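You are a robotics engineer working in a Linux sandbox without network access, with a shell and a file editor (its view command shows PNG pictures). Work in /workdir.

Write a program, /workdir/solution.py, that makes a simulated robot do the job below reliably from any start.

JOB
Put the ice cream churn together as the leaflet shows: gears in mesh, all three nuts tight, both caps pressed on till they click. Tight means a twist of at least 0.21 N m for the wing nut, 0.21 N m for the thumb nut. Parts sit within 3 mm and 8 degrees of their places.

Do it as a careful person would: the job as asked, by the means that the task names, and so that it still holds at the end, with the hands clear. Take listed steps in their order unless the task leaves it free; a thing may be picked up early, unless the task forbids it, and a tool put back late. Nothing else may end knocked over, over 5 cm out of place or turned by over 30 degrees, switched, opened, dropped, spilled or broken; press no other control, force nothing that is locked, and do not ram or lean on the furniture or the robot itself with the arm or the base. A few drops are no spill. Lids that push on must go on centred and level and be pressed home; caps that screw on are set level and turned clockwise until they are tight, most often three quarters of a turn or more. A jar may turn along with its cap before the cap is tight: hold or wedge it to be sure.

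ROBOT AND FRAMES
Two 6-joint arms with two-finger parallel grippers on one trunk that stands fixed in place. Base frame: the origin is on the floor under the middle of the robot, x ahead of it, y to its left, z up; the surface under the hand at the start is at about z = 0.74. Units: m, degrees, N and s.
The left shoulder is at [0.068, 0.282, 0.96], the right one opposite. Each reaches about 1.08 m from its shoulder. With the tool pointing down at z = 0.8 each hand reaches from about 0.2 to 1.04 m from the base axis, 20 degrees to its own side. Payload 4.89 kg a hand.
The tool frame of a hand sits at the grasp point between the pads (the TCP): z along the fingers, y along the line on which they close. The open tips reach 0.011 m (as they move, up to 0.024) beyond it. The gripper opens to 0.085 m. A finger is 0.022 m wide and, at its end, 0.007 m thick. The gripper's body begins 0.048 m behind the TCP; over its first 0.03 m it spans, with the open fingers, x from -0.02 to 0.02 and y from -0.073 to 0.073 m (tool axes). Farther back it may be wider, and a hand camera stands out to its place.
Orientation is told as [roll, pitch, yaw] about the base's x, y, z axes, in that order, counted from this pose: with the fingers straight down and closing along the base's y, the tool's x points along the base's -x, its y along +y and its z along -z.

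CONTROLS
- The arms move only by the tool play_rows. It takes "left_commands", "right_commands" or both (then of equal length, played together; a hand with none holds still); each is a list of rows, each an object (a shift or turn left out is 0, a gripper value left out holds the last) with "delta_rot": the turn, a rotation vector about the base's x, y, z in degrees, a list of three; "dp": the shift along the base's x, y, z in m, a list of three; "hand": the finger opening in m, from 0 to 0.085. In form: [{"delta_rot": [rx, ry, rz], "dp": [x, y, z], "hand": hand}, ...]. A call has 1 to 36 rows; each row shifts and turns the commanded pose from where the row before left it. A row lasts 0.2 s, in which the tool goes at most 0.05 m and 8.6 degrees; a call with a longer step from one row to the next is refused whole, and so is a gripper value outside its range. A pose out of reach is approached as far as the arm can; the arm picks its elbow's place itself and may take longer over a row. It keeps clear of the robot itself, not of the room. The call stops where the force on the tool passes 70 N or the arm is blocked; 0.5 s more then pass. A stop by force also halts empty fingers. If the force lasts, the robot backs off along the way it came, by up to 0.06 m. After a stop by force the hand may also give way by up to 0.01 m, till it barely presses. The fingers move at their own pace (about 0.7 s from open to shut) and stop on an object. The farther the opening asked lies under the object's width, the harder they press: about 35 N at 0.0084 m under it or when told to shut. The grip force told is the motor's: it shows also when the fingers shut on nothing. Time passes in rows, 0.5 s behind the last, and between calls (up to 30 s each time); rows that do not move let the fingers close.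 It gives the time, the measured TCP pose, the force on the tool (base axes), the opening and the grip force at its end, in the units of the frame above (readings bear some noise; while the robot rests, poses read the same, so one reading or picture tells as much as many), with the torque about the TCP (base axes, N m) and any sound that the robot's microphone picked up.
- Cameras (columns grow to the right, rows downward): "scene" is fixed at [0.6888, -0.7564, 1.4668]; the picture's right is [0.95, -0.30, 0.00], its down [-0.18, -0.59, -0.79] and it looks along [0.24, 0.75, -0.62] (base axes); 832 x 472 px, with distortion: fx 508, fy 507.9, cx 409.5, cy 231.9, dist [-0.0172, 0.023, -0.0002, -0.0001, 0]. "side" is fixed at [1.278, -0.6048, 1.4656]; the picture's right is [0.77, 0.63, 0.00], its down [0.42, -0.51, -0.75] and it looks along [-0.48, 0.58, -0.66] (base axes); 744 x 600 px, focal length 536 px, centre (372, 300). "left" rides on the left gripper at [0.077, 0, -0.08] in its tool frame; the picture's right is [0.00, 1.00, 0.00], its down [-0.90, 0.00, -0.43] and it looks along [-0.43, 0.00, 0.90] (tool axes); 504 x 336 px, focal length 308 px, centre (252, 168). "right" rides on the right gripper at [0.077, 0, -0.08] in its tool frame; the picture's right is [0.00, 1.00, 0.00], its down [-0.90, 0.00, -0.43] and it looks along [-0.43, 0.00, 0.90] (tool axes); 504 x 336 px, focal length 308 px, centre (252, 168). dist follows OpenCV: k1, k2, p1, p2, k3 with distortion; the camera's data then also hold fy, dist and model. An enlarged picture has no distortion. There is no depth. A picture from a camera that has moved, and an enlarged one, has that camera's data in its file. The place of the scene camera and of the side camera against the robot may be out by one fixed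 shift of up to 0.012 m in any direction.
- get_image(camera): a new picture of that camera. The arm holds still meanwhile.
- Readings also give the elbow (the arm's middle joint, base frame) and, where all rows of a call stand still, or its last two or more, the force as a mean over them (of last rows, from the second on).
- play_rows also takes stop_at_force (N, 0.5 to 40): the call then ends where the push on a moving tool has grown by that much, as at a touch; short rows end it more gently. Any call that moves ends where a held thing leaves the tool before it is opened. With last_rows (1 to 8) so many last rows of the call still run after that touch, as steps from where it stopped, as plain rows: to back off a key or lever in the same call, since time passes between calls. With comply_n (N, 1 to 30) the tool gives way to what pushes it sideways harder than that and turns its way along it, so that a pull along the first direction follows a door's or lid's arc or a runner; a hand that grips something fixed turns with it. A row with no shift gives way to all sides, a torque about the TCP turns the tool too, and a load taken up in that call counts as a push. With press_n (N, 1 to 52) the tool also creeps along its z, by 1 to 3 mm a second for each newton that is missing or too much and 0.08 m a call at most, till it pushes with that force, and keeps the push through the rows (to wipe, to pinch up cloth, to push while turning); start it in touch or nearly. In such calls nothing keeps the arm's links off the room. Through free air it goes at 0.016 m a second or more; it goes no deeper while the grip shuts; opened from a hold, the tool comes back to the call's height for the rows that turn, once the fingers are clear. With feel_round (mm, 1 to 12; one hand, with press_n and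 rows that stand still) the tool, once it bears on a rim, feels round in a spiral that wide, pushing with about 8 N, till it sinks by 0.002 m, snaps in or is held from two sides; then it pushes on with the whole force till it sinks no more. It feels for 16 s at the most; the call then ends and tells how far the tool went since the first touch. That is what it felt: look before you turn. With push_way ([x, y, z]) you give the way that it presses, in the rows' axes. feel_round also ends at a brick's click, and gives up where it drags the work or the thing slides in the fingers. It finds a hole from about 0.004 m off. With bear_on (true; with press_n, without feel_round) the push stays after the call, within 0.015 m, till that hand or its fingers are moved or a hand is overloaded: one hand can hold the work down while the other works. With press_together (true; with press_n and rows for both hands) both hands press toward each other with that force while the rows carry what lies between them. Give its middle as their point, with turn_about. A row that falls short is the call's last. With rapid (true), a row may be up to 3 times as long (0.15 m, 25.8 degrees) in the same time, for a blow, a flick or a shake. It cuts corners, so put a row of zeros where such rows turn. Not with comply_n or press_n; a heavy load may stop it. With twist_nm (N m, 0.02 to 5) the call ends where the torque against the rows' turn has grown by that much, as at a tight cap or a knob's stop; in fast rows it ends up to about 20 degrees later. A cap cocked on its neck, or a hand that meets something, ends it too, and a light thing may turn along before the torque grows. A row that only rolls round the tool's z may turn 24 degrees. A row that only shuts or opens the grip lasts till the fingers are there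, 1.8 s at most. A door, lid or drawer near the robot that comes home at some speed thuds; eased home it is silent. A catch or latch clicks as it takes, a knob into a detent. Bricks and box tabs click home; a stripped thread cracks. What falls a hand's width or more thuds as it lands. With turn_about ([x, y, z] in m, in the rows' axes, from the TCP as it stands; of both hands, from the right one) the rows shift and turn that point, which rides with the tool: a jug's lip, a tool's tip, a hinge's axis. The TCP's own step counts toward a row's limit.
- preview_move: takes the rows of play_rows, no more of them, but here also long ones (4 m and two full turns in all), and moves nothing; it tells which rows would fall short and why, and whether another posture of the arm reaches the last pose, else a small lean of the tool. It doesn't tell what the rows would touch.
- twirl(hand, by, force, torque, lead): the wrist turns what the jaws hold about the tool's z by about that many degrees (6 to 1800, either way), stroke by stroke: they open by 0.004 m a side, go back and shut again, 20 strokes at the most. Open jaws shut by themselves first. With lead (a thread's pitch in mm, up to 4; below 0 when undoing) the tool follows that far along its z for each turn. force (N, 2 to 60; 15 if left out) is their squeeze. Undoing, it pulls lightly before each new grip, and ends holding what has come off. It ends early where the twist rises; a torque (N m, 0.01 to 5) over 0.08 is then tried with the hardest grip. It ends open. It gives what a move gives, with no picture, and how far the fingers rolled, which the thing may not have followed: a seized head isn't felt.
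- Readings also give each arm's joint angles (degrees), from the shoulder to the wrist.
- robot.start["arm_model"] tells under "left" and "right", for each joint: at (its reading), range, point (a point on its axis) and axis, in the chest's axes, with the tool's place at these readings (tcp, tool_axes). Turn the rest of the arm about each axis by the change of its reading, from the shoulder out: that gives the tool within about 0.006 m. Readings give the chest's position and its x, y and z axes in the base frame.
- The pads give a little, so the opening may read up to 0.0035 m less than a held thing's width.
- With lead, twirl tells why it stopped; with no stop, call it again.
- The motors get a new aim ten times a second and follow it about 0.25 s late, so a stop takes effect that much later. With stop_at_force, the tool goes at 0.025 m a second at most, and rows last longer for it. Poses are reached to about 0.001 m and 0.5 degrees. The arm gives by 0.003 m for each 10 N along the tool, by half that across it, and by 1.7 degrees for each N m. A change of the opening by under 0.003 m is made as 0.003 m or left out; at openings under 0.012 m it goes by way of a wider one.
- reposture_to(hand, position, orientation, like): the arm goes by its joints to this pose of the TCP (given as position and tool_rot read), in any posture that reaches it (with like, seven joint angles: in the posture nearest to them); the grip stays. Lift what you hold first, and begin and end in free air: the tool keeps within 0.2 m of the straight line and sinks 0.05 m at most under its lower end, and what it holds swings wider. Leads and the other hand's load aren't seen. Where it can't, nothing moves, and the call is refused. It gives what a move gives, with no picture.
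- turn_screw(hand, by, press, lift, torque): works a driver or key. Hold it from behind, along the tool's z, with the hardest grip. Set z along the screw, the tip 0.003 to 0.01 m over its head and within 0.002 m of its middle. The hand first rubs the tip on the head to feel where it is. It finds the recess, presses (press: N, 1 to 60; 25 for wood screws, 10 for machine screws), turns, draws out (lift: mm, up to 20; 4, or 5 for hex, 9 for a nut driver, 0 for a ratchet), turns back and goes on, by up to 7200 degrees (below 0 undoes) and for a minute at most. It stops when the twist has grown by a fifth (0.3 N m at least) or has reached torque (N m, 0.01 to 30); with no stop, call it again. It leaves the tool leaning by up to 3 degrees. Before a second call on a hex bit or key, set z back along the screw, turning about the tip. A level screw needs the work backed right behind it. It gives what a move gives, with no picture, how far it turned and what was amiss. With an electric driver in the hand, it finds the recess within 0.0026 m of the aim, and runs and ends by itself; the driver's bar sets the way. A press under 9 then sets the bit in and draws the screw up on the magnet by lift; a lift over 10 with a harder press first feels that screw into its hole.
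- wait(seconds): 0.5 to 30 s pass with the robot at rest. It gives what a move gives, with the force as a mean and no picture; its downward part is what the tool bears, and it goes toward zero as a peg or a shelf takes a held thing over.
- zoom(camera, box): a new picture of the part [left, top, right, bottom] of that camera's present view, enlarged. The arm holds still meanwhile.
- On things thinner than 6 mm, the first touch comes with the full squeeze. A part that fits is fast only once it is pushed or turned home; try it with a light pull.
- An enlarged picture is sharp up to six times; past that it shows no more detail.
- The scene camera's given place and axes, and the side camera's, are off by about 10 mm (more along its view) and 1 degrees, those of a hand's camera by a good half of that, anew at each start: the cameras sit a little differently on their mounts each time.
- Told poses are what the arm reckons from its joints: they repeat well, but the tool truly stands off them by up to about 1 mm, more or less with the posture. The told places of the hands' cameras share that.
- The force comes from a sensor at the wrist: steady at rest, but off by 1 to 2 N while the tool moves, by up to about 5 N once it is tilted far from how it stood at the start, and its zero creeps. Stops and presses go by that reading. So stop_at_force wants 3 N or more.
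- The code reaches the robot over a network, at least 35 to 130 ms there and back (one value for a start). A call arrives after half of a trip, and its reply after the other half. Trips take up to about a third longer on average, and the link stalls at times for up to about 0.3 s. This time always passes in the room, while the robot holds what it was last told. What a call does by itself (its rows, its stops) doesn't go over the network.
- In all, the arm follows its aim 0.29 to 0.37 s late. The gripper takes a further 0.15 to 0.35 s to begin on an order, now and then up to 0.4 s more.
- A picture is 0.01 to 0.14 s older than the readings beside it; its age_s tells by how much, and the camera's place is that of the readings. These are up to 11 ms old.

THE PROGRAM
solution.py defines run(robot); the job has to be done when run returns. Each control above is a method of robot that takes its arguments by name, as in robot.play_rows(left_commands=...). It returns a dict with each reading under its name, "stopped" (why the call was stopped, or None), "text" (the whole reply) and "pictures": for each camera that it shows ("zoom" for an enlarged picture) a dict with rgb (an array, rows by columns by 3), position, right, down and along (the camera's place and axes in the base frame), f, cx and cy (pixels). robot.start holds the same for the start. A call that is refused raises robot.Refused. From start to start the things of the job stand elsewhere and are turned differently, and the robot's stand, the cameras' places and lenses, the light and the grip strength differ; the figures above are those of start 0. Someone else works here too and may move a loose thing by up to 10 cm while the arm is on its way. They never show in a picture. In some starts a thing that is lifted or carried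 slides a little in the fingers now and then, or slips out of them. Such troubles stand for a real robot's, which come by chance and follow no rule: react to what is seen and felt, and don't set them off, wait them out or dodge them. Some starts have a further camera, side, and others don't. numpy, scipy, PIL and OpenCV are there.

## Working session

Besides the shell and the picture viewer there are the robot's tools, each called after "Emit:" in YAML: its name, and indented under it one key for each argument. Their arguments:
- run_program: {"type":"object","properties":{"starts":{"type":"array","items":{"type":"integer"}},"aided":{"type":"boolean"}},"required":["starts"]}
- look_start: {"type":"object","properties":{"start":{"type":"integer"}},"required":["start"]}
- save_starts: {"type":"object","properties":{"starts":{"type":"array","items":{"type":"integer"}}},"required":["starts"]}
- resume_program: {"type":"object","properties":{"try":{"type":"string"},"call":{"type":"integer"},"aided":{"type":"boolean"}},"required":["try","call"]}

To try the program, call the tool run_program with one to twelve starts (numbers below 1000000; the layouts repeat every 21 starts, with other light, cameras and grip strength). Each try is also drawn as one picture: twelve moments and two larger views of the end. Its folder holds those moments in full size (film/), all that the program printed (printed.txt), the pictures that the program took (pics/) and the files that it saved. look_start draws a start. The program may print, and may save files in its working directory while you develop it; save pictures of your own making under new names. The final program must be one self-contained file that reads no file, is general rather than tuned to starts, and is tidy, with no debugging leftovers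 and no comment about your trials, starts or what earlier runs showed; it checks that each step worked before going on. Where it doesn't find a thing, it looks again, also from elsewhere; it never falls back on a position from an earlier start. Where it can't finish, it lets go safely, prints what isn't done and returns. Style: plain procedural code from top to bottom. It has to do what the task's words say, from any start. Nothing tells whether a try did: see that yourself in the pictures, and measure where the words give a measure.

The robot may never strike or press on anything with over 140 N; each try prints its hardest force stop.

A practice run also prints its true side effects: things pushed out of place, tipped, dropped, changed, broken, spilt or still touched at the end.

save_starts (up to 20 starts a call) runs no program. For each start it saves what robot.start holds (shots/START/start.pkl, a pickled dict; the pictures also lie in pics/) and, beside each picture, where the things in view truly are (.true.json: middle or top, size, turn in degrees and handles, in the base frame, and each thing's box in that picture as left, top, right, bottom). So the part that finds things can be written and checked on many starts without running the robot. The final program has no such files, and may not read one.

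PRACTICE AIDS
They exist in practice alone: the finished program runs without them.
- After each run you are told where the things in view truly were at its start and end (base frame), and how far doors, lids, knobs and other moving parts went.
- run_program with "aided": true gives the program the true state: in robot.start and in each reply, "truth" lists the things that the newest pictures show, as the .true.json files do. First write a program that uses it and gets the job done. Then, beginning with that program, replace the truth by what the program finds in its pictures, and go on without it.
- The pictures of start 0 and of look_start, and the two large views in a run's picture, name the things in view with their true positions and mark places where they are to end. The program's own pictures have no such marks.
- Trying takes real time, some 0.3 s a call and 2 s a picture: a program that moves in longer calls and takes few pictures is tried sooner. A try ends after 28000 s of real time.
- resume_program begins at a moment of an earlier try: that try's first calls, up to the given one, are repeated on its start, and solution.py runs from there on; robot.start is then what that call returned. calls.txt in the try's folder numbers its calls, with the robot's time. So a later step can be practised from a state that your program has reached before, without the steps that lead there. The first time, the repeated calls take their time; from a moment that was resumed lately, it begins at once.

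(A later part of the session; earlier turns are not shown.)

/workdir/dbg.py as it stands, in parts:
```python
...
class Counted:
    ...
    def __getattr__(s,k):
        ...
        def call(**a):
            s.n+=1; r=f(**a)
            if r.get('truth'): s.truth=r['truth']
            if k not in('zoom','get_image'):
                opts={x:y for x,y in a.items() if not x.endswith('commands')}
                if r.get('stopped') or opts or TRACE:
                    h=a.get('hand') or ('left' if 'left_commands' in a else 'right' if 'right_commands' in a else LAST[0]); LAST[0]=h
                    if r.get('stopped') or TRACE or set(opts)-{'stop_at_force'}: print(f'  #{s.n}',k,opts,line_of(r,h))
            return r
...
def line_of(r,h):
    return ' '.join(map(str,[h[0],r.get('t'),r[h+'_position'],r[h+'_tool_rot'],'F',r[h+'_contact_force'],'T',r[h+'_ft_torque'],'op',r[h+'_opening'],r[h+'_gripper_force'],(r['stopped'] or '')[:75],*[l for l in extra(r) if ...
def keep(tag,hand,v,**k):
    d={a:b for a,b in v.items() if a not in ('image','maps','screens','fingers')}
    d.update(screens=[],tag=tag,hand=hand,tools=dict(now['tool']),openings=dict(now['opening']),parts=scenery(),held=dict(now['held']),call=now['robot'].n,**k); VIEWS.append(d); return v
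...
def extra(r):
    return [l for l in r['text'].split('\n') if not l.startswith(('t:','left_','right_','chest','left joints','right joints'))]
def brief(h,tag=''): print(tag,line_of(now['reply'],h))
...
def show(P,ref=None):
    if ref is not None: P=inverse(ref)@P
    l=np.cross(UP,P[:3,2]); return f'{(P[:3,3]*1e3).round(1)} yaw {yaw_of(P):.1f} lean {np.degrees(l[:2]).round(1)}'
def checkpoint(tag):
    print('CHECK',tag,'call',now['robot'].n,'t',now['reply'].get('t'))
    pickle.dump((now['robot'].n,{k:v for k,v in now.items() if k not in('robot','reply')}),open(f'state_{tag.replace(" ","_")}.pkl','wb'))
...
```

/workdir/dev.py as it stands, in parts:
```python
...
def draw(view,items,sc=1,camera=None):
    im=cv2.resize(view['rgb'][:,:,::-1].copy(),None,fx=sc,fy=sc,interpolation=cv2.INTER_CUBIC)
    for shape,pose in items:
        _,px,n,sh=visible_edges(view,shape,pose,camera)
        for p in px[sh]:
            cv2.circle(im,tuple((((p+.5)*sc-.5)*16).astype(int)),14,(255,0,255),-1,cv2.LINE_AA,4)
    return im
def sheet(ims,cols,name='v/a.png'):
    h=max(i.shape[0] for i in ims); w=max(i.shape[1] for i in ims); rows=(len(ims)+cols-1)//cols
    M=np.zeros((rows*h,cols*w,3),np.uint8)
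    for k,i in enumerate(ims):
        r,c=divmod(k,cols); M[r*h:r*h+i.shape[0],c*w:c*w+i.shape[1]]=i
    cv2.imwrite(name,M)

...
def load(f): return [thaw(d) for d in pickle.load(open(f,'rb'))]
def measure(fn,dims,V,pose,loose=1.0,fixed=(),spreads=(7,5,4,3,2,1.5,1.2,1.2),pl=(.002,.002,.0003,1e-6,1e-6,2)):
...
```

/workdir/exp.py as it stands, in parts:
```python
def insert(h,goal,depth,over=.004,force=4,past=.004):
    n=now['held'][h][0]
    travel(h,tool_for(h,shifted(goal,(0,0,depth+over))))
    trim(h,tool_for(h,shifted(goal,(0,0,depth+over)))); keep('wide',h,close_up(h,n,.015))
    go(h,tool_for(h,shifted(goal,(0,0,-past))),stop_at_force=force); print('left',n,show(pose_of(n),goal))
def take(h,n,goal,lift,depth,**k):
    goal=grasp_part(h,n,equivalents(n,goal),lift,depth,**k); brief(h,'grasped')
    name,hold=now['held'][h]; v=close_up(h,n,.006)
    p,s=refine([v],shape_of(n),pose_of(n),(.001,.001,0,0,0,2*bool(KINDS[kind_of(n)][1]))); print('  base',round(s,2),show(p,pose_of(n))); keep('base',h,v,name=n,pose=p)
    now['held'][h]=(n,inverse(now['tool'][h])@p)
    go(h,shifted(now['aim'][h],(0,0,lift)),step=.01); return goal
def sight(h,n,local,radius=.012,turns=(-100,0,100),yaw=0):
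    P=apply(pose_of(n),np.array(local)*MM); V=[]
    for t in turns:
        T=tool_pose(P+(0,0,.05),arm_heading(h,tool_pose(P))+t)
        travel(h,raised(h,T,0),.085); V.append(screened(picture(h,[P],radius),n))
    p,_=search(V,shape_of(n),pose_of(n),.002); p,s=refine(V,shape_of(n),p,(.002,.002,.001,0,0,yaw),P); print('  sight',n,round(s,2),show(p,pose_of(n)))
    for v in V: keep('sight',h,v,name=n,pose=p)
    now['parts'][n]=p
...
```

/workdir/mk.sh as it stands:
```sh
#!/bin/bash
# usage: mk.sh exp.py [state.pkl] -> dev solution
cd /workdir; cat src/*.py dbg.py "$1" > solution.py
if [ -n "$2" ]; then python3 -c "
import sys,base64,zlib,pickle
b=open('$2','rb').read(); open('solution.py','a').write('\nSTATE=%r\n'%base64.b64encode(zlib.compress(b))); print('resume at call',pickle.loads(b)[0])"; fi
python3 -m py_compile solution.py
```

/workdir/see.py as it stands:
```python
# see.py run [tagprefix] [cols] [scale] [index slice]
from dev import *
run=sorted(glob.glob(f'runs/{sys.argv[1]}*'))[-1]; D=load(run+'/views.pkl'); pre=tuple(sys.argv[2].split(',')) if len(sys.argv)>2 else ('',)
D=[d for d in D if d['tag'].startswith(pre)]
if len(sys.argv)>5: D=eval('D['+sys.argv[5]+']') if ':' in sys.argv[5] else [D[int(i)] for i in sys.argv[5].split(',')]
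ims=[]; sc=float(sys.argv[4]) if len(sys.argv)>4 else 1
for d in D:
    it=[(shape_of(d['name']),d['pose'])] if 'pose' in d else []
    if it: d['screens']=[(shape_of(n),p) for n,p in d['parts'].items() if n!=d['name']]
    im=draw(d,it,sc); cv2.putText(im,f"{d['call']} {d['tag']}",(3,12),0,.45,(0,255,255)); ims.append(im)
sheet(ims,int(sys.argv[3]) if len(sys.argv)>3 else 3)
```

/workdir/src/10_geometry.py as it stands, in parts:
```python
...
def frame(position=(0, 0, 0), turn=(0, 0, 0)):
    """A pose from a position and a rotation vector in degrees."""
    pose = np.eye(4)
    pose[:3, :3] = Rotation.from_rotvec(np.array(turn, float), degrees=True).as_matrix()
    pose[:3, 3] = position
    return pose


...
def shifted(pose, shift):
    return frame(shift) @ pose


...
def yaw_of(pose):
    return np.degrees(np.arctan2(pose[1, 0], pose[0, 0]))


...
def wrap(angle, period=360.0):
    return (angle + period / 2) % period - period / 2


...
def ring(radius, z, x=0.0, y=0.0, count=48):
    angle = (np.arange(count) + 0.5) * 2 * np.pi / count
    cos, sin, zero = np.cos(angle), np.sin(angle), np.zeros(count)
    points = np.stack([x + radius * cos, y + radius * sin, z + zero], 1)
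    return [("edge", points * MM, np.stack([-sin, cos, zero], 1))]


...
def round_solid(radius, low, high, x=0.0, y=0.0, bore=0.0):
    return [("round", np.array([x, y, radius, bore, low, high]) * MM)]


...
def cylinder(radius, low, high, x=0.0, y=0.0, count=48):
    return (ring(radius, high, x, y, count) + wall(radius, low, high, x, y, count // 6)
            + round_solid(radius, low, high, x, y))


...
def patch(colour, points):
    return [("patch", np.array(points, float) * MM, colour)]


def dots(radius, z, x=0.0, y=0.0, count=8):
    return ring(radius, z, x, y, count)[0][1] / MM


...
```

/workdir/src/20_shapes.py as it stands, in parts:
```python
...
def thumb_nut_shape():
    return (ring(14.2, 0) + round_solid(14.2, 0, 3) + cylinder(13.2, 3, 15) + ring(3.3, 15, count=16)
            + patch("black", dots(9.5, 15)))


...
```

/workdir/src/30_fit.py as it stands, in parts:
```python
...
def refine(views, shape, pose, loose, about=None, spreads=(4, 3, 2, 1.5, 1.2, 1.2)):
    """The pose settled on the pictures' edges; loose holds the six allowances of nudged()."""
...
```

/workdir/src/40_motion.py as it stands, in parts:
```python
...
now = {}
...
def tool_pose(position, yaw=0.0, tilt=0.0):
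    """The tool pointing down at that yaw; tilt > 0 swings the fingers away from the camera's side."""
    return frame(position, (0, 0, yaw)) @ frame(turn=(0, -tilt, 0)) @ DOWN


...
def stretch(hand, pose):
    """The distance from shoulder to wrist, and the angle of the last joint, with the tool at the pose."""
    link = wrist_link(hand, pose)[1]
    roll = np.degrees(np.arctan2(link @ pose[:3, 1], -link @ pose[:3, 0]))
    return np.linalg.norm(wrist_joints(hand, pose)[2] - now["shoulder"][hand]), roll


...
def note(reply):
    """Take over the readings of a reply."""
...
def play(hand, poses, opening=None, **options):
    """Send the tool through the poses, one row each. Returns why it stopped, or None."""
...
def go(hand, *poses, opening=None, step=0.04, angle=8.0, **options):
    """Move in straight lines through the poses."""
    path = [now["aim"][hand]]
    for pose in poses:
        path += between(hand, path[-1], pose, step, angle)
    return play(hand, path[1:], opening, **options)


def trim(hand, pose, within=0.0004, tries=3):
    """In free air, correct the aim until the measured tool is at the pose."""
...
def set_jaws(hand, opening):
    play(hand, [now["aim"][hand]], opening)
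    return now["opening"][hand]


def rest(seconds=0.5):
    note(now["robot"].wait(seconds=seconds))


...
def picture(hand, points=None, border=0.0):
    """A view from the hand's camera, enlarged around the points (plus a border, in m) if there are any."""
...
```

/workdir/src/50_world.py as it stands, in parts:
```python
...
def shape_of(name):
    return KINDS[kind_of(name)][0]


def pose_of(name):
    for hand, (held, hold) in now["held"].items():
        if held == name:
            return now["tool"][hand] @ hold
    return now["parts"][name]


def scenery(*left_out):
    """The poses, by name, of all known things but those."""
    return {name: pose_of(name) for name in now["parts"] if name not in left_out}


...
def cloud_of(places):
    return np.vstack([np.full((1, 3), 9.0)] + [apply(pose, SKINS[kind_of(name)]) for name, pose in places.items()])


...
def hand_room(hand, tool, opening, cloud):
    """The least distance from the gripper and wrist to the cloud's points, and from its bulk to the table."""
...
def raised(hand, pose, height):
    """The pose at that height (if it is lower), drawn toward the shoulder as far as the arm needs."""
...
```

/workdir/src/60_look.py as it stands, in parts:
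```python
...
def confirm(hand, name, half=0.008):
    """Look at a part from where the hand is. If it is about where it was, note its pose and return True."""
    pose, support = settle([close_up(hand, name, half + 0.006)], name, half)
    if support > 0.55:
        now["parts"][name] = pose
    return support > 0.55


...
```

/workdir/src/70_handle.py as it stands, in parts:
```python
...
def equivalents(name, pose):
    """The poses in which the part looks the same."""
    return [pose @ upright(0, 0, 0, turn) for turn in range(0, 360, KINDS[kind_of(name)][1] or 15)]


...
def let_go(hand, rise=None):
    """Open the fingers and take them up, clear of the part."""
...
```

```bash
cd /workdir && python3 - <<'EOF'
import re
s=open('dbg.py').read()
s=s.replace("""            if k not in('zoom','get_image'):
""","""            news=[l for l in extra(r) if l!=r['stopped'] and k not in('zoom','get_image')]
            if news: print(f'  #{s.n} NEWS',k,news)
            if k not in('zoom','get_image'):
""").replace(""",*[l for l in extra(r) if l!=r['stopped']]]))""","]))")
open('dbg.py','w').write(s)
s=open('src/60_look.py').read().replace('0.55','0.5'); open('src/60_look.py','w').write(s)
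EOF
cat >> xl.py <<'EOF'
def tr(*names):
    r=now['robot'].get_image(camera='scene')
    for t in r.get('truth',[]):
        if t['name'] in names: print('   truth',t['name'],t['centre'],t['foot_top_z'],t['tilt'],t['yaw'])
EOF
cat > e.py <<'EOF'
def main():
    h='right'; l='left'; tub=pose_of('tub'); D=pose_of('dasher'); now['parts']['shaft cap']=D@frame((0,0,.161))
    sight(h,'small gear',(0,0,52),.015); S=pose_of('small gear')
    goal=take(h,'thumb nut',S@frame((0,0,.0463)),.02,.02,tilts=(0,)); insert(h,goal,.012)
    tr('thumb nut','crank arm','small gear')
    C=pose_of('crank'); T=C@tool_pose((.056+.024,0,.010),180,65)
    print(stretch(l,T),hand_room(l,T,.04,cloud_of(scenery('crank'))))
    A=shifted(T,-.06*T[:3,2])
    go(l,raised(l,shifted(A,(-.05,.15,0)),1.05),A,opening=.045); brief(l)
    print(confirm(l,'crank',.004)); C=pose_of('crank'); T=C@tool_pose((.056+.024,0,.010),180,65)
    print(go(l,T,stop_at_force=6)); set_jaws(l,0); brief(l)
    tr('thumb nut','crank arm','small gear')
    checkpoint('thumb on')
    for k in range(2):
        r=note(now['robot'].twirl(hand=h,by=720,force=20,lead=1.0,torque=.33)); brief(h); print(r['text'][:400]); tr('thumb nut','crank arm','small gear')
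EOF
cat xl.py e.py > exp.py; ./mk.sh exp.py runs/020_start0/state_cap.pkl
```

```text
resume at call 386
```

Emit:
resume_program:
  try: "020_start0"
  call: 386
  aided: true

```text
start 0: the program ran to its end; ended at 689 s after 8 calls; force stops 0; side effects: none; picture: runs/024_start0/film.png
truly, at the start (base frame, m): churn tub middle [0.899, 0.031, 0.826], turned -92.0 degrees; cream can middle [0.916, 0.267, 0.799], turned -94.0 degrees; dasher middle [0.944, 0.412, 0.84], turned -102.0 degrees; scraper slat middle [0.891, 0.449, 0.793], turned -102.0 degrees; scraper slat middle [0.881, 0.4, 0.793], turned -102.0 degrees; can lid middle [0.751, 0.243, 0.752], turned -78.0 degrees; gear frame middle [0.72, 0.021, 0.761], turned -92.0 degrees; large gear middle [0.938, -0.15, 0.749], turned -91.0 degrees; small gear middle [0.973, -0.256, 0.768], turned -89.0 degrees; crank arm middle [0.857, -0.249, 0.768], turned -84.0 degrees; crank grip middle [0.92, -0.323, 0.758], turned -104.0 degrees; wing nut middle [0.781, 0.344, 0.75], turned -104.0 degrees; wing nut middle [0.791, 0.452, 0.75], turned -74.0 degrees; shaft cap middle [0.909, -0.272, 0.747], turned -94.0 degrees; thumb nut middle [0.726, -0.157, 0.748], turned -100.0 degrees; grip cap middle [0.799, -0.312, 0.747], turned -125.0 degrees
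truly, at the end (base frame, m): churn tub middle [0.716, 0.013, 0.826], turned -89.0 degrees; cream can middle [0.716, 0.013, 0.811], turned -123.0 degrees; can lid middle [0.715, 0.013, 0.877], turned -154.0 degrees; gear frame middle [0.716, 0.013, 0.911], turned -89.0 degrees; large gear middle [0.716, 0.013, 0.909], turned -90.0 degrees; small gear middle [0.716, -0.038, 0.929], turned -77.0 degrees; crank arm middle [0.677, -0.047, 0.954], turned -167.0 degrees; crank grip middle [0.92, -0.323, 0.758], turned -104.0 degrees; wing nut middle [0.781, 0.344, 0.75], turned -104.0 degrees; wing nut middle [0.791, 0.452, 0.75], turned -74.0 degrees; shaft cap middle [0.715, 0.013, 0.925], turned -108.0 degrees; thumb nut middle [0.726, -0.157, 0.748], turned -100.0 degrees; grip cap middle [0.799, -0.312, 0.747], turned -125.0 degrees; leaflet middle [1.145, -0.245, 0.873], turned -86.0 degrees
  sight small gear 0.61 [0.2 0.3 0.4] yaw -0.0 lean [-0. -0.]
  settle thumb nut 0.50 [ 726.1 -157.5  739. ] yaw 0.0 lean [0. 0.] moved [-0.6 -0.8 -0.3]
TROUBLE the thumb nut is not where it was
```

```bash
cd /workdir && python3 - <<'EOF'
exec(open('dev.py').read())
D=load('runs/024_start0/views.pkl'); d=[d for d in D if d['tag']=='settle thumb nut'][0]
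a=draw(d,[],1.5); b=draw(d,[(shape_of('thumb nut'),d['pose'])],1.5)
g=(255*(a/255.)**.5).astype(np.uint8)
sheet([g,b],2)
EOF
```

```text
(no output)
```

View /workdir/v/a.png

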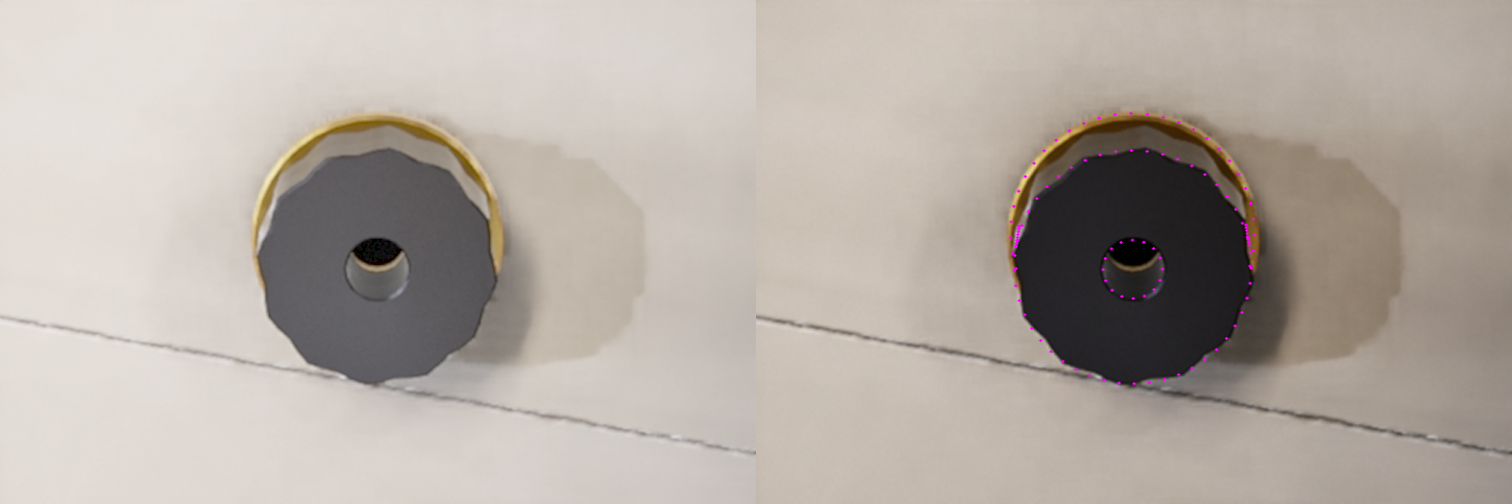

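```bash
cd /workdir && python3 - <<'EOF'
s=open('src/20_shapes.py').read()
s=s.replace("""    return (ring(14.2, 0) + round_solid(14.2, 0, 3) + cylinder(13.2, 3, 15) + ring(3.3, 15, count=16)
            + patch("black", dots(9.5, 15)))""","""    return (ring(14.1, 0, count=72) + round_solid(14.1, 0, 2) + ring(13, 15, count=29) + round_solid(13, 2, 15)
            + ring(3.45, 15, count=32) + patch("black", dots(9.5, 15)))""")
open('src/20_shapes.py','w').write(s)
exec(open('dev.py').read())
D=load('runs/024_start0/views.pkl'); d=[d for d in D if d['tag']=='settle thumb nut'][0]
def fn(R,z0,r,h,b): return ring(R,z0,count=72)+round_solid(R,0,2)+ring(r,h,count=29)+round_solid(r,2,h)+ring(b,h,count=32)
measure(fn,dict(R=14.1,z0=0,r=13,h=15,b=3.45),[d],d['pose'],fixed=('z0',))
print(refine([d],shape_of('thumb nut'),d['pose'],(.004,.004,.001,0,0,0)))
EOF
./mk.sh exp.py runs/020_start0/state_cap.pkl
```

```text
{'R': 13.69, 'z0': 0.0, 'r': 13.08, 'h': 14.74, 'b': 3.65} pose [ 726.2 -157.6  739. ] 0.0 sup 0.8
(array([[ 1.   ,  0.   ,  0.   ,  0.726],
       [ 0.   ,  1.   ,  0.   , -0.157],
       [ 0.   ,  0.   ,  1.   ,  0.739],
       [ 0.   ,  0.   ,  0.   ,  1.   ]]), 0.569873034954071)
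resume at call 386
```

Emit:
resume_program:
  try: "020_start0"
  call: 386
  aided: true

```text
start 0: the program ran to its end; ended at 755 s after 34 calls; force stops 0; side effects: churn crank is still touched; picture: runs/025_start0/film.png
truly, at the start (base frame, m): churn tub middle [0.899, 0.031, 0.826], turned -92.0 degrees; cream can middle [0.916, 0.267, 0.799], turned -94.0 degrees; dasher middle [0.944, 0.412, 0.84], turned -102.0 degrees; scraper slat middle [0.891, 0.449, 0.793], turned -102.0 degrees; scraper slat middle [0.881, 0.4, 0.793], turned -102.0 degrees; can lid middle [0.751, 0.243, 0.752], turned -78.0 degrees; gear frame middle [0.72, 0.021, 0.761], turned -92.0 degrees; large gear middle [0.938, -0.15, 0.749], turned -91.0 degrees; small gear middle [0.973, -0.256, 0.768], turned -89.0 degrees; crank arm middle [0.857, -0.249, 0.768], turned -84.0 degrees; crank grip middle [0.92, -0.323, 0.758], turned -104.0 degrees; wing nut middle [0.781, 0.344, 0.75], turned -104.0 degrees; wing nut middle [0.791, 0.452, 0.75], turned -74.0 degrees; shaft cap middle [0.909, -0.272, 0.747], turned -94.0 degrees; thumb nut middle [0.726, -0.157, 0.748], turned -100.0 degrees; grip cap middle [0.799, -0.312, 0.747], turned -125.0 degrees
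truly, at the end (base frame, m): churn tub middle [0.716, 0.013, 0.826], turned -89.0 degrees; cream can middle [0.716, 0.013, 0.811], turned -123.0 degrees; can lid middle [0.715, 0.013, 0.877], turned -154.0 degrees; gear frame middle [0.716, 0.012, 0.911], turned -89.0 degrees; large gear middle [0.716, 0.012, 0.909], turned -90.0 degrees; small gear middle [0.717, -0.039, 0.928], turned -77.0 degrees; crank arm middle [0.677, -0.048, 0.955], turned -168.0 degrees; crank grip middle [0.92, -0.323, 0.758], turned -104.0 degrees; wing nut middle [0.781, 0.344, 0.75], turned -104.0 degrees; wing nut middle [0.791, 0.452, 0.75], turned -74.0 degrees; shaft cap middle [0.716, 0.013, 0.925], turned -108.0 degrees; thumb nut middle [0.651, 0.017, 0.766], turned 90.0 degrees; grip cap middle [0.799, -0.312, 0.747], turned -125.0 degrees
7 lean [0.1 0. ] moved [ 3.6 -2.9 -0.2]
False
None
 l 719.0 [0.6374, -0.0561, 0.9471] [0.7, -65.0, 12.3] F [0.3, -4.9, -3.2] T [0.4, -0.46, 0.61] op 0.0075 35.2 
   truth small gear [0.716, -0.038, 0.928] [0.9, 0.957] 0 -77.0
   truth crank arm [0.677, -0.047, 0.954] [0.91, 0.999] 24 -167.0
   truth thumb nut [0.717, -0.038, 0.964] [0.956, 0.971] 0 -43.0
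CHECK thumb on call 416 t 719.0
  #417 NEWS twirl ['fingers rolled: 320.0', 'strokes: 3', 'stopped: the grip shut on nothing']
  #417 twirl {'hand': 'right', 'by': 720, 'force': 20, 'lead': 1.0, 'torque': 0.33} r 752.3 [0.7137, -0.0368, 0.9851] [0.8, -0.5, 52.4] F [-0.8, 0.7, -1.1] T [-0.11, -0.09, 0.04] op 0.0 28.8 the grip shut on nothing
 r 752.3 [0.7137, -0.0368, 0.9851] [0.8, -0.5, 52.4] F [-0.8, 0.7, -1.1] T [-0.11, -0.09, 0.04] op 0.0 28.8 the grip shut on nothing
t: 752.3
left_position: [0.6374, -0.0562, 0.9473]
left_tool_rot: [0.7, -65.2, 12.3]
left_contact_force: [0.5, -5.2, -2.2]
left_mean force: [0.45, -5.24, -2.19]
left_ft_torque: [0.45, -0.57, 0.64]
left_opening: 0.0075
left_gripper_force: 34.4
left_joint angles: [43.2, 44.6, 0.0, 93.4, 188.2, 139.0, 31.8]
left_elbow: [0.2729, 0.2111, 1.2631]
right_position: [0.7137, -0.0368, 0.9851]
right_tool_rot: 
   truth small gear [0.717, -0.039, 0.928] [0.9, 0.957] 0 -77.0
   truth crank arm [0.677, -0.048, 0.955] [0.911, 0.999] 24 -168.0
   truth thumb nut [0.651, 0.017, 0.766] [0.747, 0.785] 95 90.0
  #419 NEWS twirl ['fingers rolled: 0.0', 'strokes: 0', 'stopped: the jaws are shut, and hold nothing']
  #419 twirl {'hand': 'right', 'by': 720, 'force': 20, 'lead': 1.0, 'torque': 0.33} r 754.6 [0.7137, -0.0369, 0.9851] [0.7, -0.5, 52.4] F [-1.0, 0.5, -0.9] T [-0.09, -0.12, 0.04] op 0.0 27.9 the jaws are shut, and hold nothing
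 r 754.6 [0.7137, -0.0369, 0.9851] [0.7, -0.5, 52.4] F [-1.0, 0.5, -0.9] T [-0.09, -0.12, 0.04] op 0.0 27.9 the jaws are shut, and hold nothing
t: 754.6
left_position: [0.6374, -0.0562, 0.9473]
left_tool_rot: [0.7, -65.2, 12.3]
left_contact_force: [0.4, -5.2, -2.2]
left_mean force: [0.45, -5.22, -2.18]
left_ft_torque: [0.45, -0.57, 0.63]
left_opening: 0.0075
left_gripper_force: 34.6
left_joint angles: [43.2, 44.6, 0.0, 93.4, 188.2, 139.0, 31.8]
left_elbow: [0.2729, 0.2111, 1.2631]
right_position: [0.7137, -0.0369, 0.9851]
right_tool_rot: 
   truth small gear [0.717, -0.039, 0.928] [0.9, 0.957] 0 -77.0
   truth crank arm [0.677, -0.048, 0.955] [0.911, 0.999] 24 -168.0
   truth thumb nut [0.651, 0.017, 0.766] [0.747, 0.785] 95 90.0
```

```bash
cd /workdir && cut -c1-260 runs/025_start0/printed.txt | head -24; python3 see.py 025 "" 3 1
```

```text
  sight small gear 0.55 [0.2 0.2 0.3] yaw -0.0 lean [-0. -0.]
  settle thumb nut 0.62 [ 726.1 -157.2  739.2] yaw 0.0 lean [0. 0.] moved [-0.6 -0.5 -0.1]
  settle thumb nut 0.64 [ 725.5 -156.4  739.7] yaw 0.0 lean [0. 0.] moved [-0.5  0.7  0.5]
grasped r 700.2 [0.7244, -0.1566, 0.7679] [0.1, -0.2, -45.0] F [-0.8, 0.8, -1.1] T [-0.1, -0.12, 0.04] op 0.0265 35.1 
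  base 0.65 [-0.6 -0.9  0. ] yaw -0.0 lean [0. 0.]
  #410 play_rows {'stop_at_force': 4} r 709.7 [0.7151, -0.038, 0.9844] [0.2, -0.1, 12.7] F [-1.2, 0.9, 1.0] T [-0.09, -0.13, 0.05] op 0.0265 34.8 stopped in row 1 (right hand): the force on the tool changed by as much as 
left thumb nut [ 0.1  0.4 10.4] yaw -0.1 lean [0.1 0.1]
   truth small gear [0.716, -0.038, 0.928] [0.9, 0.957] 0 -77.0
   truth crank arm [0.677, -0.048, 0.955] [0.911, 0.999] 24 -166.0
   truth thumb nut [0.716, -0.038, 0.964] [0.956, 0.972] 0 -43.0
(np.float64(0.5605589423784513), np.float64(-31.92041872164128)) 0.025
 l 713.5 [0.5841, -0.0682, 0.9722] [0.7, -65.1, 12.4] F [0.7, -5.0, -3.5] T [0.44, -0.47, 0.63] op 0.0452 0.1 
  settle crank 0.46 [719.7 -41.2 935.2] yaw -164.7 lean [0.1 0. ] moved [ 3.6 -2.9 -0.2]
False
None
 l 719.0 [0.6374, -0.0561, 0.9471] [0.7, -65.0, 12.3] F [0.3, -4.9, -3.2] T [0.4, -0.46, 0.61] op 0.0075 35.2 
   truth small gear [0.716, -0.038, 0.928] [0.9, 0.957] 0 -77.0
   truth crank arm [0.677, -0.047, 0.954] [0.91, 0.999] 24 -167.0
   truth thumb nut [0.717, -0.038, 0.964] [0.956, 0.971] 0 -43.0
CHECK thumb on call 416 t 719.0
  #417 NEWS twirl ['fingers rolled: 320.0', 'strokes: 3', 'stopped: the grip shut on nothing']
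  #417 twirl {'hand': 'right', 'by': 720, 'force': 20, 'lead': 1.0, 'torque': 0.33} r 752.3 [0.7137, -0.0368, 0.9851] [0.8, -0.5, 52.4] F [-0.8, 0.7, -1.1] T [-0.11, -0.09, 0.04] op 0.0 28.8 the grip shut on nothing
 r 752.3 [0.7137, -0.0368, 0.9851] [0.8, -0.5, 52.4] F [-0.8, 0.7, -1.1] T [-0.11, -0.09, 0.04] op 0.0 28.8 the grip shut on nothing
t: 752.3
```

View /workdir/v/a.png

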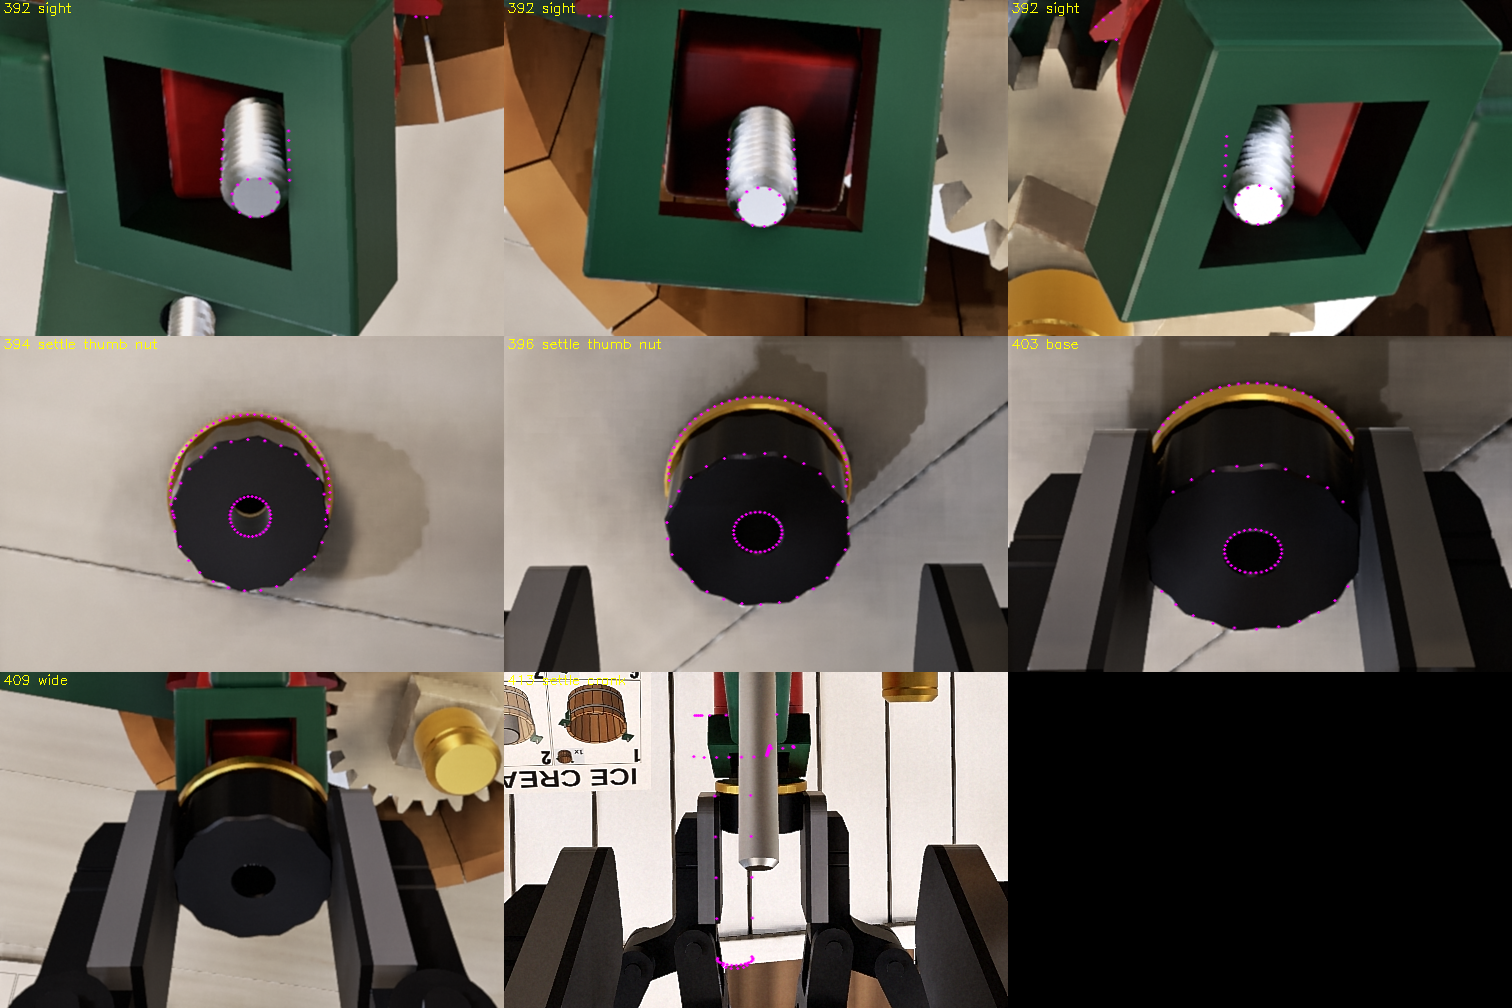

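```bash
cd /workdir && cut -c1-260 runs/019_start0/printed.txt | tail -22; sed -n '/^def main/,/^STATE/p' runs/019_start0/solution.py | cut -c1-260 | head -30; python3 see.py 019 "" 3 1 "-7:"; tail -28 runs/019_start0/calls.txt | tr '\n' ';'
```

```text
  settle large gear 0.78 [715.   12.4 898.9] yaw -0.1 lean [-0.1 -0.1] moved [ 0.4 -0.3 -0.4]
[  0.7  -1.  160. ] yaw 89.3 lean [ 0.1 -0.1]
CHECK large call 285 t 500.2
  sight frame 0.58 [ 1.1 -0.1  0.5] yaw 0.0 lean [0. 0.]
  settle small gear 0.78 [ 972.5 -255.8  738.8] yaw 1.3 lean [0. 0.] moved [-1.4  0.1 -0.5]
  settle small gear 0.83 [ 972.9 -255.5  738.5] yaw 1.3 lean [0. 0.] moved [ 0.3  0.3 -0.2]
grasped r 529.5 [0.9712, -0.2562, 0.7821] [0.3, -8.0, 1.1] F [-0.5, 0.1, -1.0] T [0.01, -0.12, 0.02] op 0.0281 34.4 
  base 0.71 [ 0.6 -0.6  0. ] yaw 0.1 lean [0. 0.]
  #309 play_rows {'stop_at_force': 4} r 541.0 [0.7144, -0.0389, 0.9421] [0.4, -8.0, 12.4] F [-0.6, 0.6, -0.1] T [-0.06, -0.16, 0.03] op 0.0281 35.5 stopped in row 2 (right hand): the force on the tool changed by as much as 
left small gear [ 0.1 -0.4 -0.9] yaw -0.0 lean [ 0.1 -0. ]
  settle small gear 0.80 [716.  -38.2 899.2] yaw 12.8 lean [0.1 0. ] moved [-0.5  0.1  0.6]
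[ 51.4  -0.4 160.3] yaw 102.3 lean [-0.   0.1]
CHECK small call 317 t 555.3
  settle crank 0.86 [ 853.6 -218.9  739.6] yaw -83.6 lean [0. 0.] moved [-0.1  0.1  0.3]
  settle crank 0.88 [ 853.9 -219.1  739.9] yaw -83.7 lean [0. 0.] moved [ 0.3 -0.3  0.3]
grasped r 571.9 [0.8539, -0.219, 0.765] [0.0, 0.0, 96.4] F [-0.4, 1.0, -0.8] T [-0.12, -0.05, 0.01] op 0.0299 34.9 
  base 0.84 [0.3 0.2 0. ] yaw 0.1 lean [-0. -0.]
  #331 play_rows {'stop_at_force': 4} r 581.1 [0.7163, -0.0383, 0.9609] [0.0, 0.1, 12.6] F [-1.1, 0.3, 0.3] T [0.0, -0.2, 0.03] op 0.0299 34.9 stopped in row 1 (right hand): the force on the tool changed by as much as 
left crank [0.3 0.3 0.4] yaw -0.2 lean [ 0.1 -0.1]
  settle crank 0.32 [712.5 -38.8 935.9] yaw -165.7 lean [-0.   0.1] moved [-3.4 -0.2  0.1]
[ 52.  -4. 197.] yaw -76.2 lean [-0.1 -0. ]
CHECK crank call 339 t 594.8
def main():
    h='right'; tub=pose_of('tub'); now['parts']['frame']=tub@frame((0,0,.15))
    now['parts']['dasher']=upright(*tub[:2,3],tub[2,3]+.0175,yaw_of(pose_of('dasher')))
    sight(h,'dasher',(0,0,158),.02,yaw=4); D=pose_of('dasher')
    goal=take(h,'large gear',D@frame((0,0,.1425)),.02,.035); insert(h,goal,.029)
    let_go(h); examine(h,'large gear'); L=pose_of('large gear'); print(show(L,tub))
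    checkpoint('large')
    sight(h,'frame',(50,0,30),.02); F=pose_of('frame')
    th=wrap(yaw_of(L)-yaw_of(F),15)
    goal=take(h,'small gear',F@upright(.05,0,.010,11.25-1.5*th),.02,.035); insert(h,goal,.032)
    let_go(h); examine(h,'small gear'); S=pose_of('small gear'); print(show(S,tub))
    checkpoint('small')
    G=min(equivalents('small gear',S),key=lambda g:abs(wrap(yaw_of(g)-yaw_of(F)+78.75)))
    goal=take(h,'crank',G@frame((0,0,.0363)),.02,.03); insert(h,goal,.021)
    let_go(h); examine(h,'crank'); print(show(pose_of('crank'),tub))
    checkpoint('crank')

STATE=b'eJytmHlUU8cex9lB1KMCAu5YFTee4vbUigw8FKwBWsTKIorZyI2EJCQ3oCwWF4Laa0W9igKKIAJuHBDUYm3HrSrgsSIWeqgVwUcQgQTxSdWqvLlJLrRoYvR4/4B7fvOd3+8zM7/5zZ0kme1tsDFSP35GxonkJMIMF4kEpPpNwI3AScJeKIsSr58WzhZJuNOiZAKcz5RImOtJYkC4hMsWCaW4RMbGyT0kYa5WkoSlkKOR7CEZRsmklzGLTCGX
312 548.0 s play_rows;313 548.1 s zoom;314 551.6 s play_rows;315 551.8 s zoom;316 555.3 s play_rows;317 555.4 s zoom;318 559.6 s play_rows;319 559.7 s zoom;320 564.1 s play_rows;321 564.4 s zoom;322 565.4 s play_rows;323 568.9 s play_rows;324 569.8 s play_rows;325 571.9 s play_rows;326 572.0 s zoom;327 573.4 s play_rows;328 578.1 s play_rows;329 579.0 s play_rows;330 579.1 s zoom;331 581.1 s play_rows;332 582.4 s play_rows;333 583.5 s play_rows;334 587.5 s play_rows;335 587.6 s zoom;336 591.2 s play_rows;337 591.3 s zoom;338 594.8 s play_rows;339 594.9 s zoom;
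```

View /workdir/v/a.png

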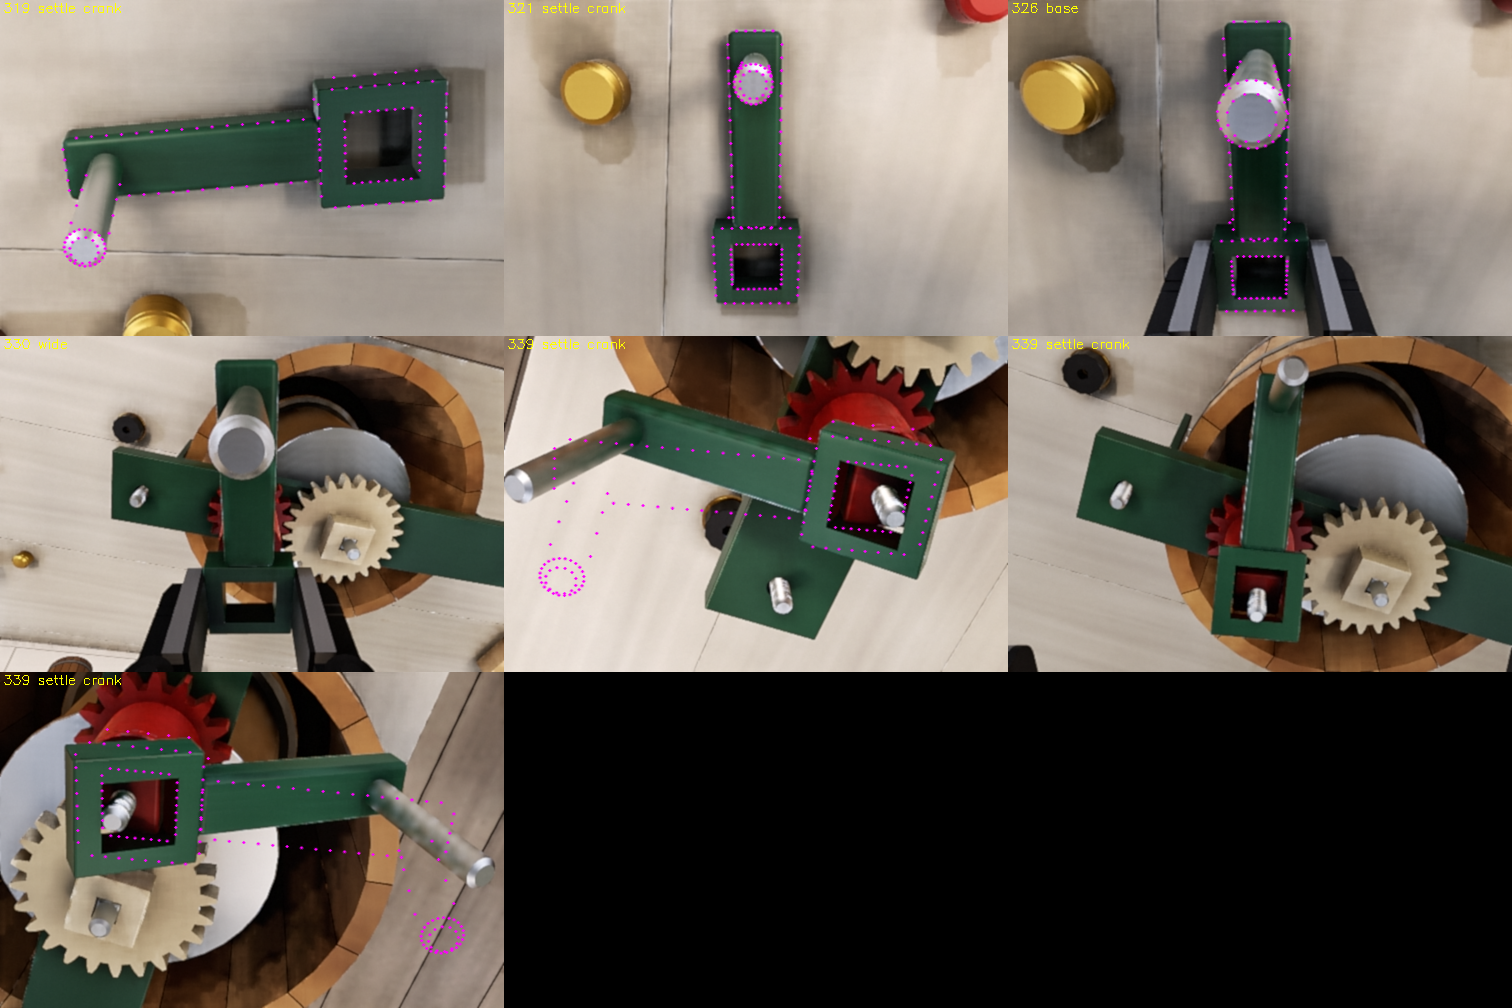

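```bash
cd /workdir && python3 - <<'EOF'
s=open('src/20_shapes.py').read()
s=s.replace("ring(14.1, 0, count=72) + round_solid(14.1, 0, 2) + ring(13, 15, count=29) + round_solid(13, 2, 15)\n            + ring(3.45, 15, count=32)","ring(13.7, 0, count=72) + round_solid(13.7, 0, 2) + ring(13.1, 14.8, count=29) + round_solid(13, 2, 14.8)\n            + ring(3.65, 14.8, count=32)")
open('src/20_shapes.py','w').write(s)
EOF
cat > e.py <<'EOF'
def main():
    h='right'; l='left'; tub=pose_of('tub'); S=pose_of('small gear'); F=pose_of('frame')
    G=min(equivalents('small gear',S),key=lambda g:abs(wrap(yaw_of(g)-yaw_of(F)+78.75)))
    goal=take(h,'crank',G@frame((0,0,.0363)),.02,.03); insert(h,goal,.021)
    checkpoint('crank in'); tr('crank arm','small gear')
    for k in range(12):
        play(h,[shifted(now['aim'][h],(0,0,-.0015))]*2)
        print(k,now['force'][h],now['torque'][h],show(pose_of('crank'),goal))
    tr('crank arm','small gear')
    go(h,now['tool'][h]); set_jaws(h,.033); tr('crank arm','small gear'); set_jaws(h,.04); tr('crank arm','small gear'); rest(3); tr('crank arm','small gear')
    let_go(h); tr('crank arm','small gear')
EOF
cat xl.py e.py > exp.py; ./mk.sh exp.py runs/019_start0/state_small.pkl
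```

```text
resume at call 317
```

Emit:
resume_program:
  try: "019_start0"
  call: 317
  aided: true

```text
start 0: the program ran to its end; ended at 607 s after 40 calls; force stops 0; side effects: none; picture: runs/026_start0/film.png
truly, at the start (base frame, m): churn tub middle [0.899, 0.031, 0.826], turned -92.0 degrees; cream can middle [0.916, 0.267, 0.799], turned -94.0 degrees; dasher middle [0.944, 0.412, 0.84], turned -102.0 degrees; scraper slat middle [0.891, 0.449, 0.793], turned -102.0 degrees; scraper slat middle [0.881, 0.4, 0.793], turned -102.0 degrees; can lid middle [0.751, 0.243, 0.752], turned -78.0 degrees; gear frame middle [0.72, 0.021, 0.761], turned -92.0 degrees; large gear middle [0.938, -0.15, 0.749], turned -91.0 degrees; small gear middle [0.973, -0.256, 0.768], turned -89.0 degrees; crank arm middle [0.857, -0.249, 0.768], turned -84.0 degrees; crank grip middle [0.92, -0.323, 0.758], turned -104.0 degrees; wing nut middle [0.781, 0.344, 0.75], turned -104.0 degrees; wing nut middle [0.791, 0.452, 0.75], turned -74.0 degrees; shaft cap middle [0.909, -0.272, 0.747], turned -94.0 degrees; thumb nut middle [0.726, -0.157, 0.748], turned -100.0 degrees; grip cap middle [0.799, -0.312, 0.747], turned -125.0 degrees
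truly, at the end (base frame, m): churn tub middle [0.716, 0.013, 0.826], turned -89.0 degrees; cream can middle [0.715, 0.013, 0.811], turned -123.0 degrees; dasher middle [0.715, 0.013, 0.842], turned -92.0 degrees; can lid middle [0.715, 0.013, 0.877], turned -154.0 degrees; gear frame middle [0.716, 0.013, 0.911], turned -89.0 degrees; large gear middle [0.716, 0.013, 0.909], turned -90.0 degrees; small gear middle [0.717, -0.038, 0.929], turned -77.0 degrees; crank arm middle [0.683, -0.046, 0.96], turned -167.0 degrees; crank grip middle [0.92, -0.323, 0.758], turned -104.0 degrees; wing nut middle [0.781, 0.344, 0.75], turned -104.0 degrees; wing nut middle [0.791, 0.452, 0.75], turned -74.0 degrees; shaft cap middle [0.909, -0.272, 0.747], turned -94.0 degrees; thumb nut middle [0.726, -0.157, 0.748], turned -100.0 degrees; grip cap middle [0.799, -0.312, 0.747], turned -125.0 degrees
yaw -83.7 lean [0. 0.] moved [-0.2 -0.1  0.1]
  settle crank 0.87 [ 853.8 -219.2  739.9] yaw -83.7 lean [0. 0.] moved [ 0.3 -0.1  0.4]
grasped r 571.6 [0.854, -0.2189, 0.7652] [0.0, 0.1, 96.6] F [-0.8, 0.3, -0.1] T [-0.02, -0.12, 0.03] op 0.0299 34.5 
  base 0.81 [0.4 0.  0. ] yaw 0.2 lean [-0.  0.]
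  #333 play_rows {'stop_at_force': 4} r 582.8 [0.7169, -0.0382, 0.9609] [0.1, 0.2, 12.6] F [-1.0, -0.3, 0.5] T [0.05, -0.17, 0.04] op 0.0299 35.1 stopped in row 1 (right hand): the force on the tool changed by as much as 
left crank [-0.2 -0.1  0.1] yaw -0.3 lean [-0.  -0.1]
CHECK crank in call 333 t 582.8
   truth small gear [0.717, -0.038, 0.928] [0.9, 0.957] 0 -77.0
   truth crank arm [0.687, -0.045, 0.964] [0.936, 0.992] 0 -167.0
0 [-0.8  0.   2.3] [ 0.   -0.17  0.04] [-0.2 -0.1  0.1] yaw -0.3 lean [-0.  -0.1]
1 [-1.3 -0.6  6.6] [-0.08 -0.1   0.06] [-0.2 -0.1  0.1] yaw -0.3 lean [-0.  -0.1]
2 [-1.2 -0.1  7.8] [-0.05 -0.05  0.03] [-0.2 -0.1  0.1] yaw -0.3 lean [-0.  -0.1]
3 [-2.1  0.1 11.4] [-0.08 -0.05  0.04] [-0.2 -0.1  0.1] yaw -0.2 lean [-0.  -0.1]
4 [-2.1 -1.3 13.7] [0.15 0.05 0.04] [-0.2 -0.1  0.1] yaw -0.2 lean [-0.  -0.1]
5 [-2.9 -2.1 18.2] [0.09 0.08 0.01] [-0.3 -0.1  0. ] yaw -0.3 lean [ 0.1 -0. ]
6 [-3.4 -1.6 19.8] [ 0.03  0.07 -0.03] [-0.3 -0.1  0. ] yaw -0.3 lean [0.1 0.1]
7 [-4.5 -1.7 23. ] [-0.2  -0.03  0.06] [-0.3 -0.1  0. ] yaw -0.3 lean [-0.   0.1]
8 [-4.5 -2.1 24.6] [0.   0.02 0.04] [-0.3 -0.1  0. ] yaw -0.3 lean [-0.   0.2]
9 [-5.4 -2.7 28.5] [-0.08  0.01  0.03] [-0.4 -0.2 -0.1] yaw -0.3 lean [-0.1  0.2]
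10 [-6.  -2.8 30.1] [-0.08 -0.01  0.02] [-0.4 -0.2 -0.2] yaw -0.3 lean [-0.2  0.3]
11 [-6.1 -3.  30.6] [-0.05 -0.05  0.02] [-0.9 -0.3 -1.3] yaw -0.3 lean [-0.2  0.3]
   truth small gear [0.717, -0.038, 0.928] [0.9, 0.957] 0 -77.0
   truth crank arm [0.687, -0.045, 0.964] [0.936, 0.992] 0 -167.0
   truth small gear [0.717, -0.038, 0.929] [0.9, 0.957] 0 -77.0
   truth crank arm [0.683, -0.046, 0.96] [0.923, 0.997] 12 -167.0
   truth small gear [0.717, -0.038, 0.929] [0.9, 0.957] 0 -77.0
   truth crank arm [0.683, -0.046, 0.96] [0.923, 0.997] 12 -167.0
  #353 wait {'seconds': 3} r 604.5 [0.7178, -0.038, 0.9586] [0.3, -0.2, 12.6] F [-1.2, 0.6, -0.4] T [-0.07, -0.18, 0.03] op 0.0403 0.1 
   truth small gear [0.717, -0.038, 0.929] [0.9, 0.957] 0 -77.0
   truth crank arm [0.683, -0.046, 0.96] [0.923, 0.997] 12 -167.0
   truth small gear [0.717, -0.038, 0.929] [0.9, 0.957] 0 -77.0
   truth crank arm [0.683, -0.046, 0.96] [0.923, 0.997] 12 -167.0
```

```bash
cd /workdir && cat > e.py <<'EOF'
def main():
    h='right'; l='left'; tub=pose_of('tub')
    C=pose_of('crank'); T=C@tool_pose((.066,0,.028),180,65)@frame((0,0,-.012))
    A=shifted(T,-.05*T[:3,2])
    go(l,raised(l,shifted(A,(-.05,.15,0)),1.05),A,opening=.03); brief(l); keep('a',l,picture(l),name='crank',pose=C)
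    print(go(l,T,stop_at_force=6)); trim(l,T); brief(l); set_jaws(l,0); brief(l); brief(h)
    let_go(h); brief(l); tr('crank arm','small gear')
    parks=park; globals()['park']=lambda x:None
    sight(h,'small gear',(0,0,52),.015,turns=(-150,-90,90,150)); S=pose_of('small gear')
    goal=take(h,'thumb nut',S@frame((0,0,.0463)),.02,.02,tilts=(0,)); insert(h,goal,.012)
    tr('thumb nut','crank arm','small gear')
    checkpoint('thumb on')
    for k in range(3):
        r=note(now['robot'].twirl(hand=h,by=1800,force=20,lead=1.0,torque=.33)); brief(l); tr('thumb nut','crank arm','small gear')
        if r['stopped']: break
    checkpoint('thumb')
EOF
cat xl.py e.py > exp.py; ./mk.sh exp.py runs/026_start0/state_crank_in.pkl
```

```text
resume at call 333
```

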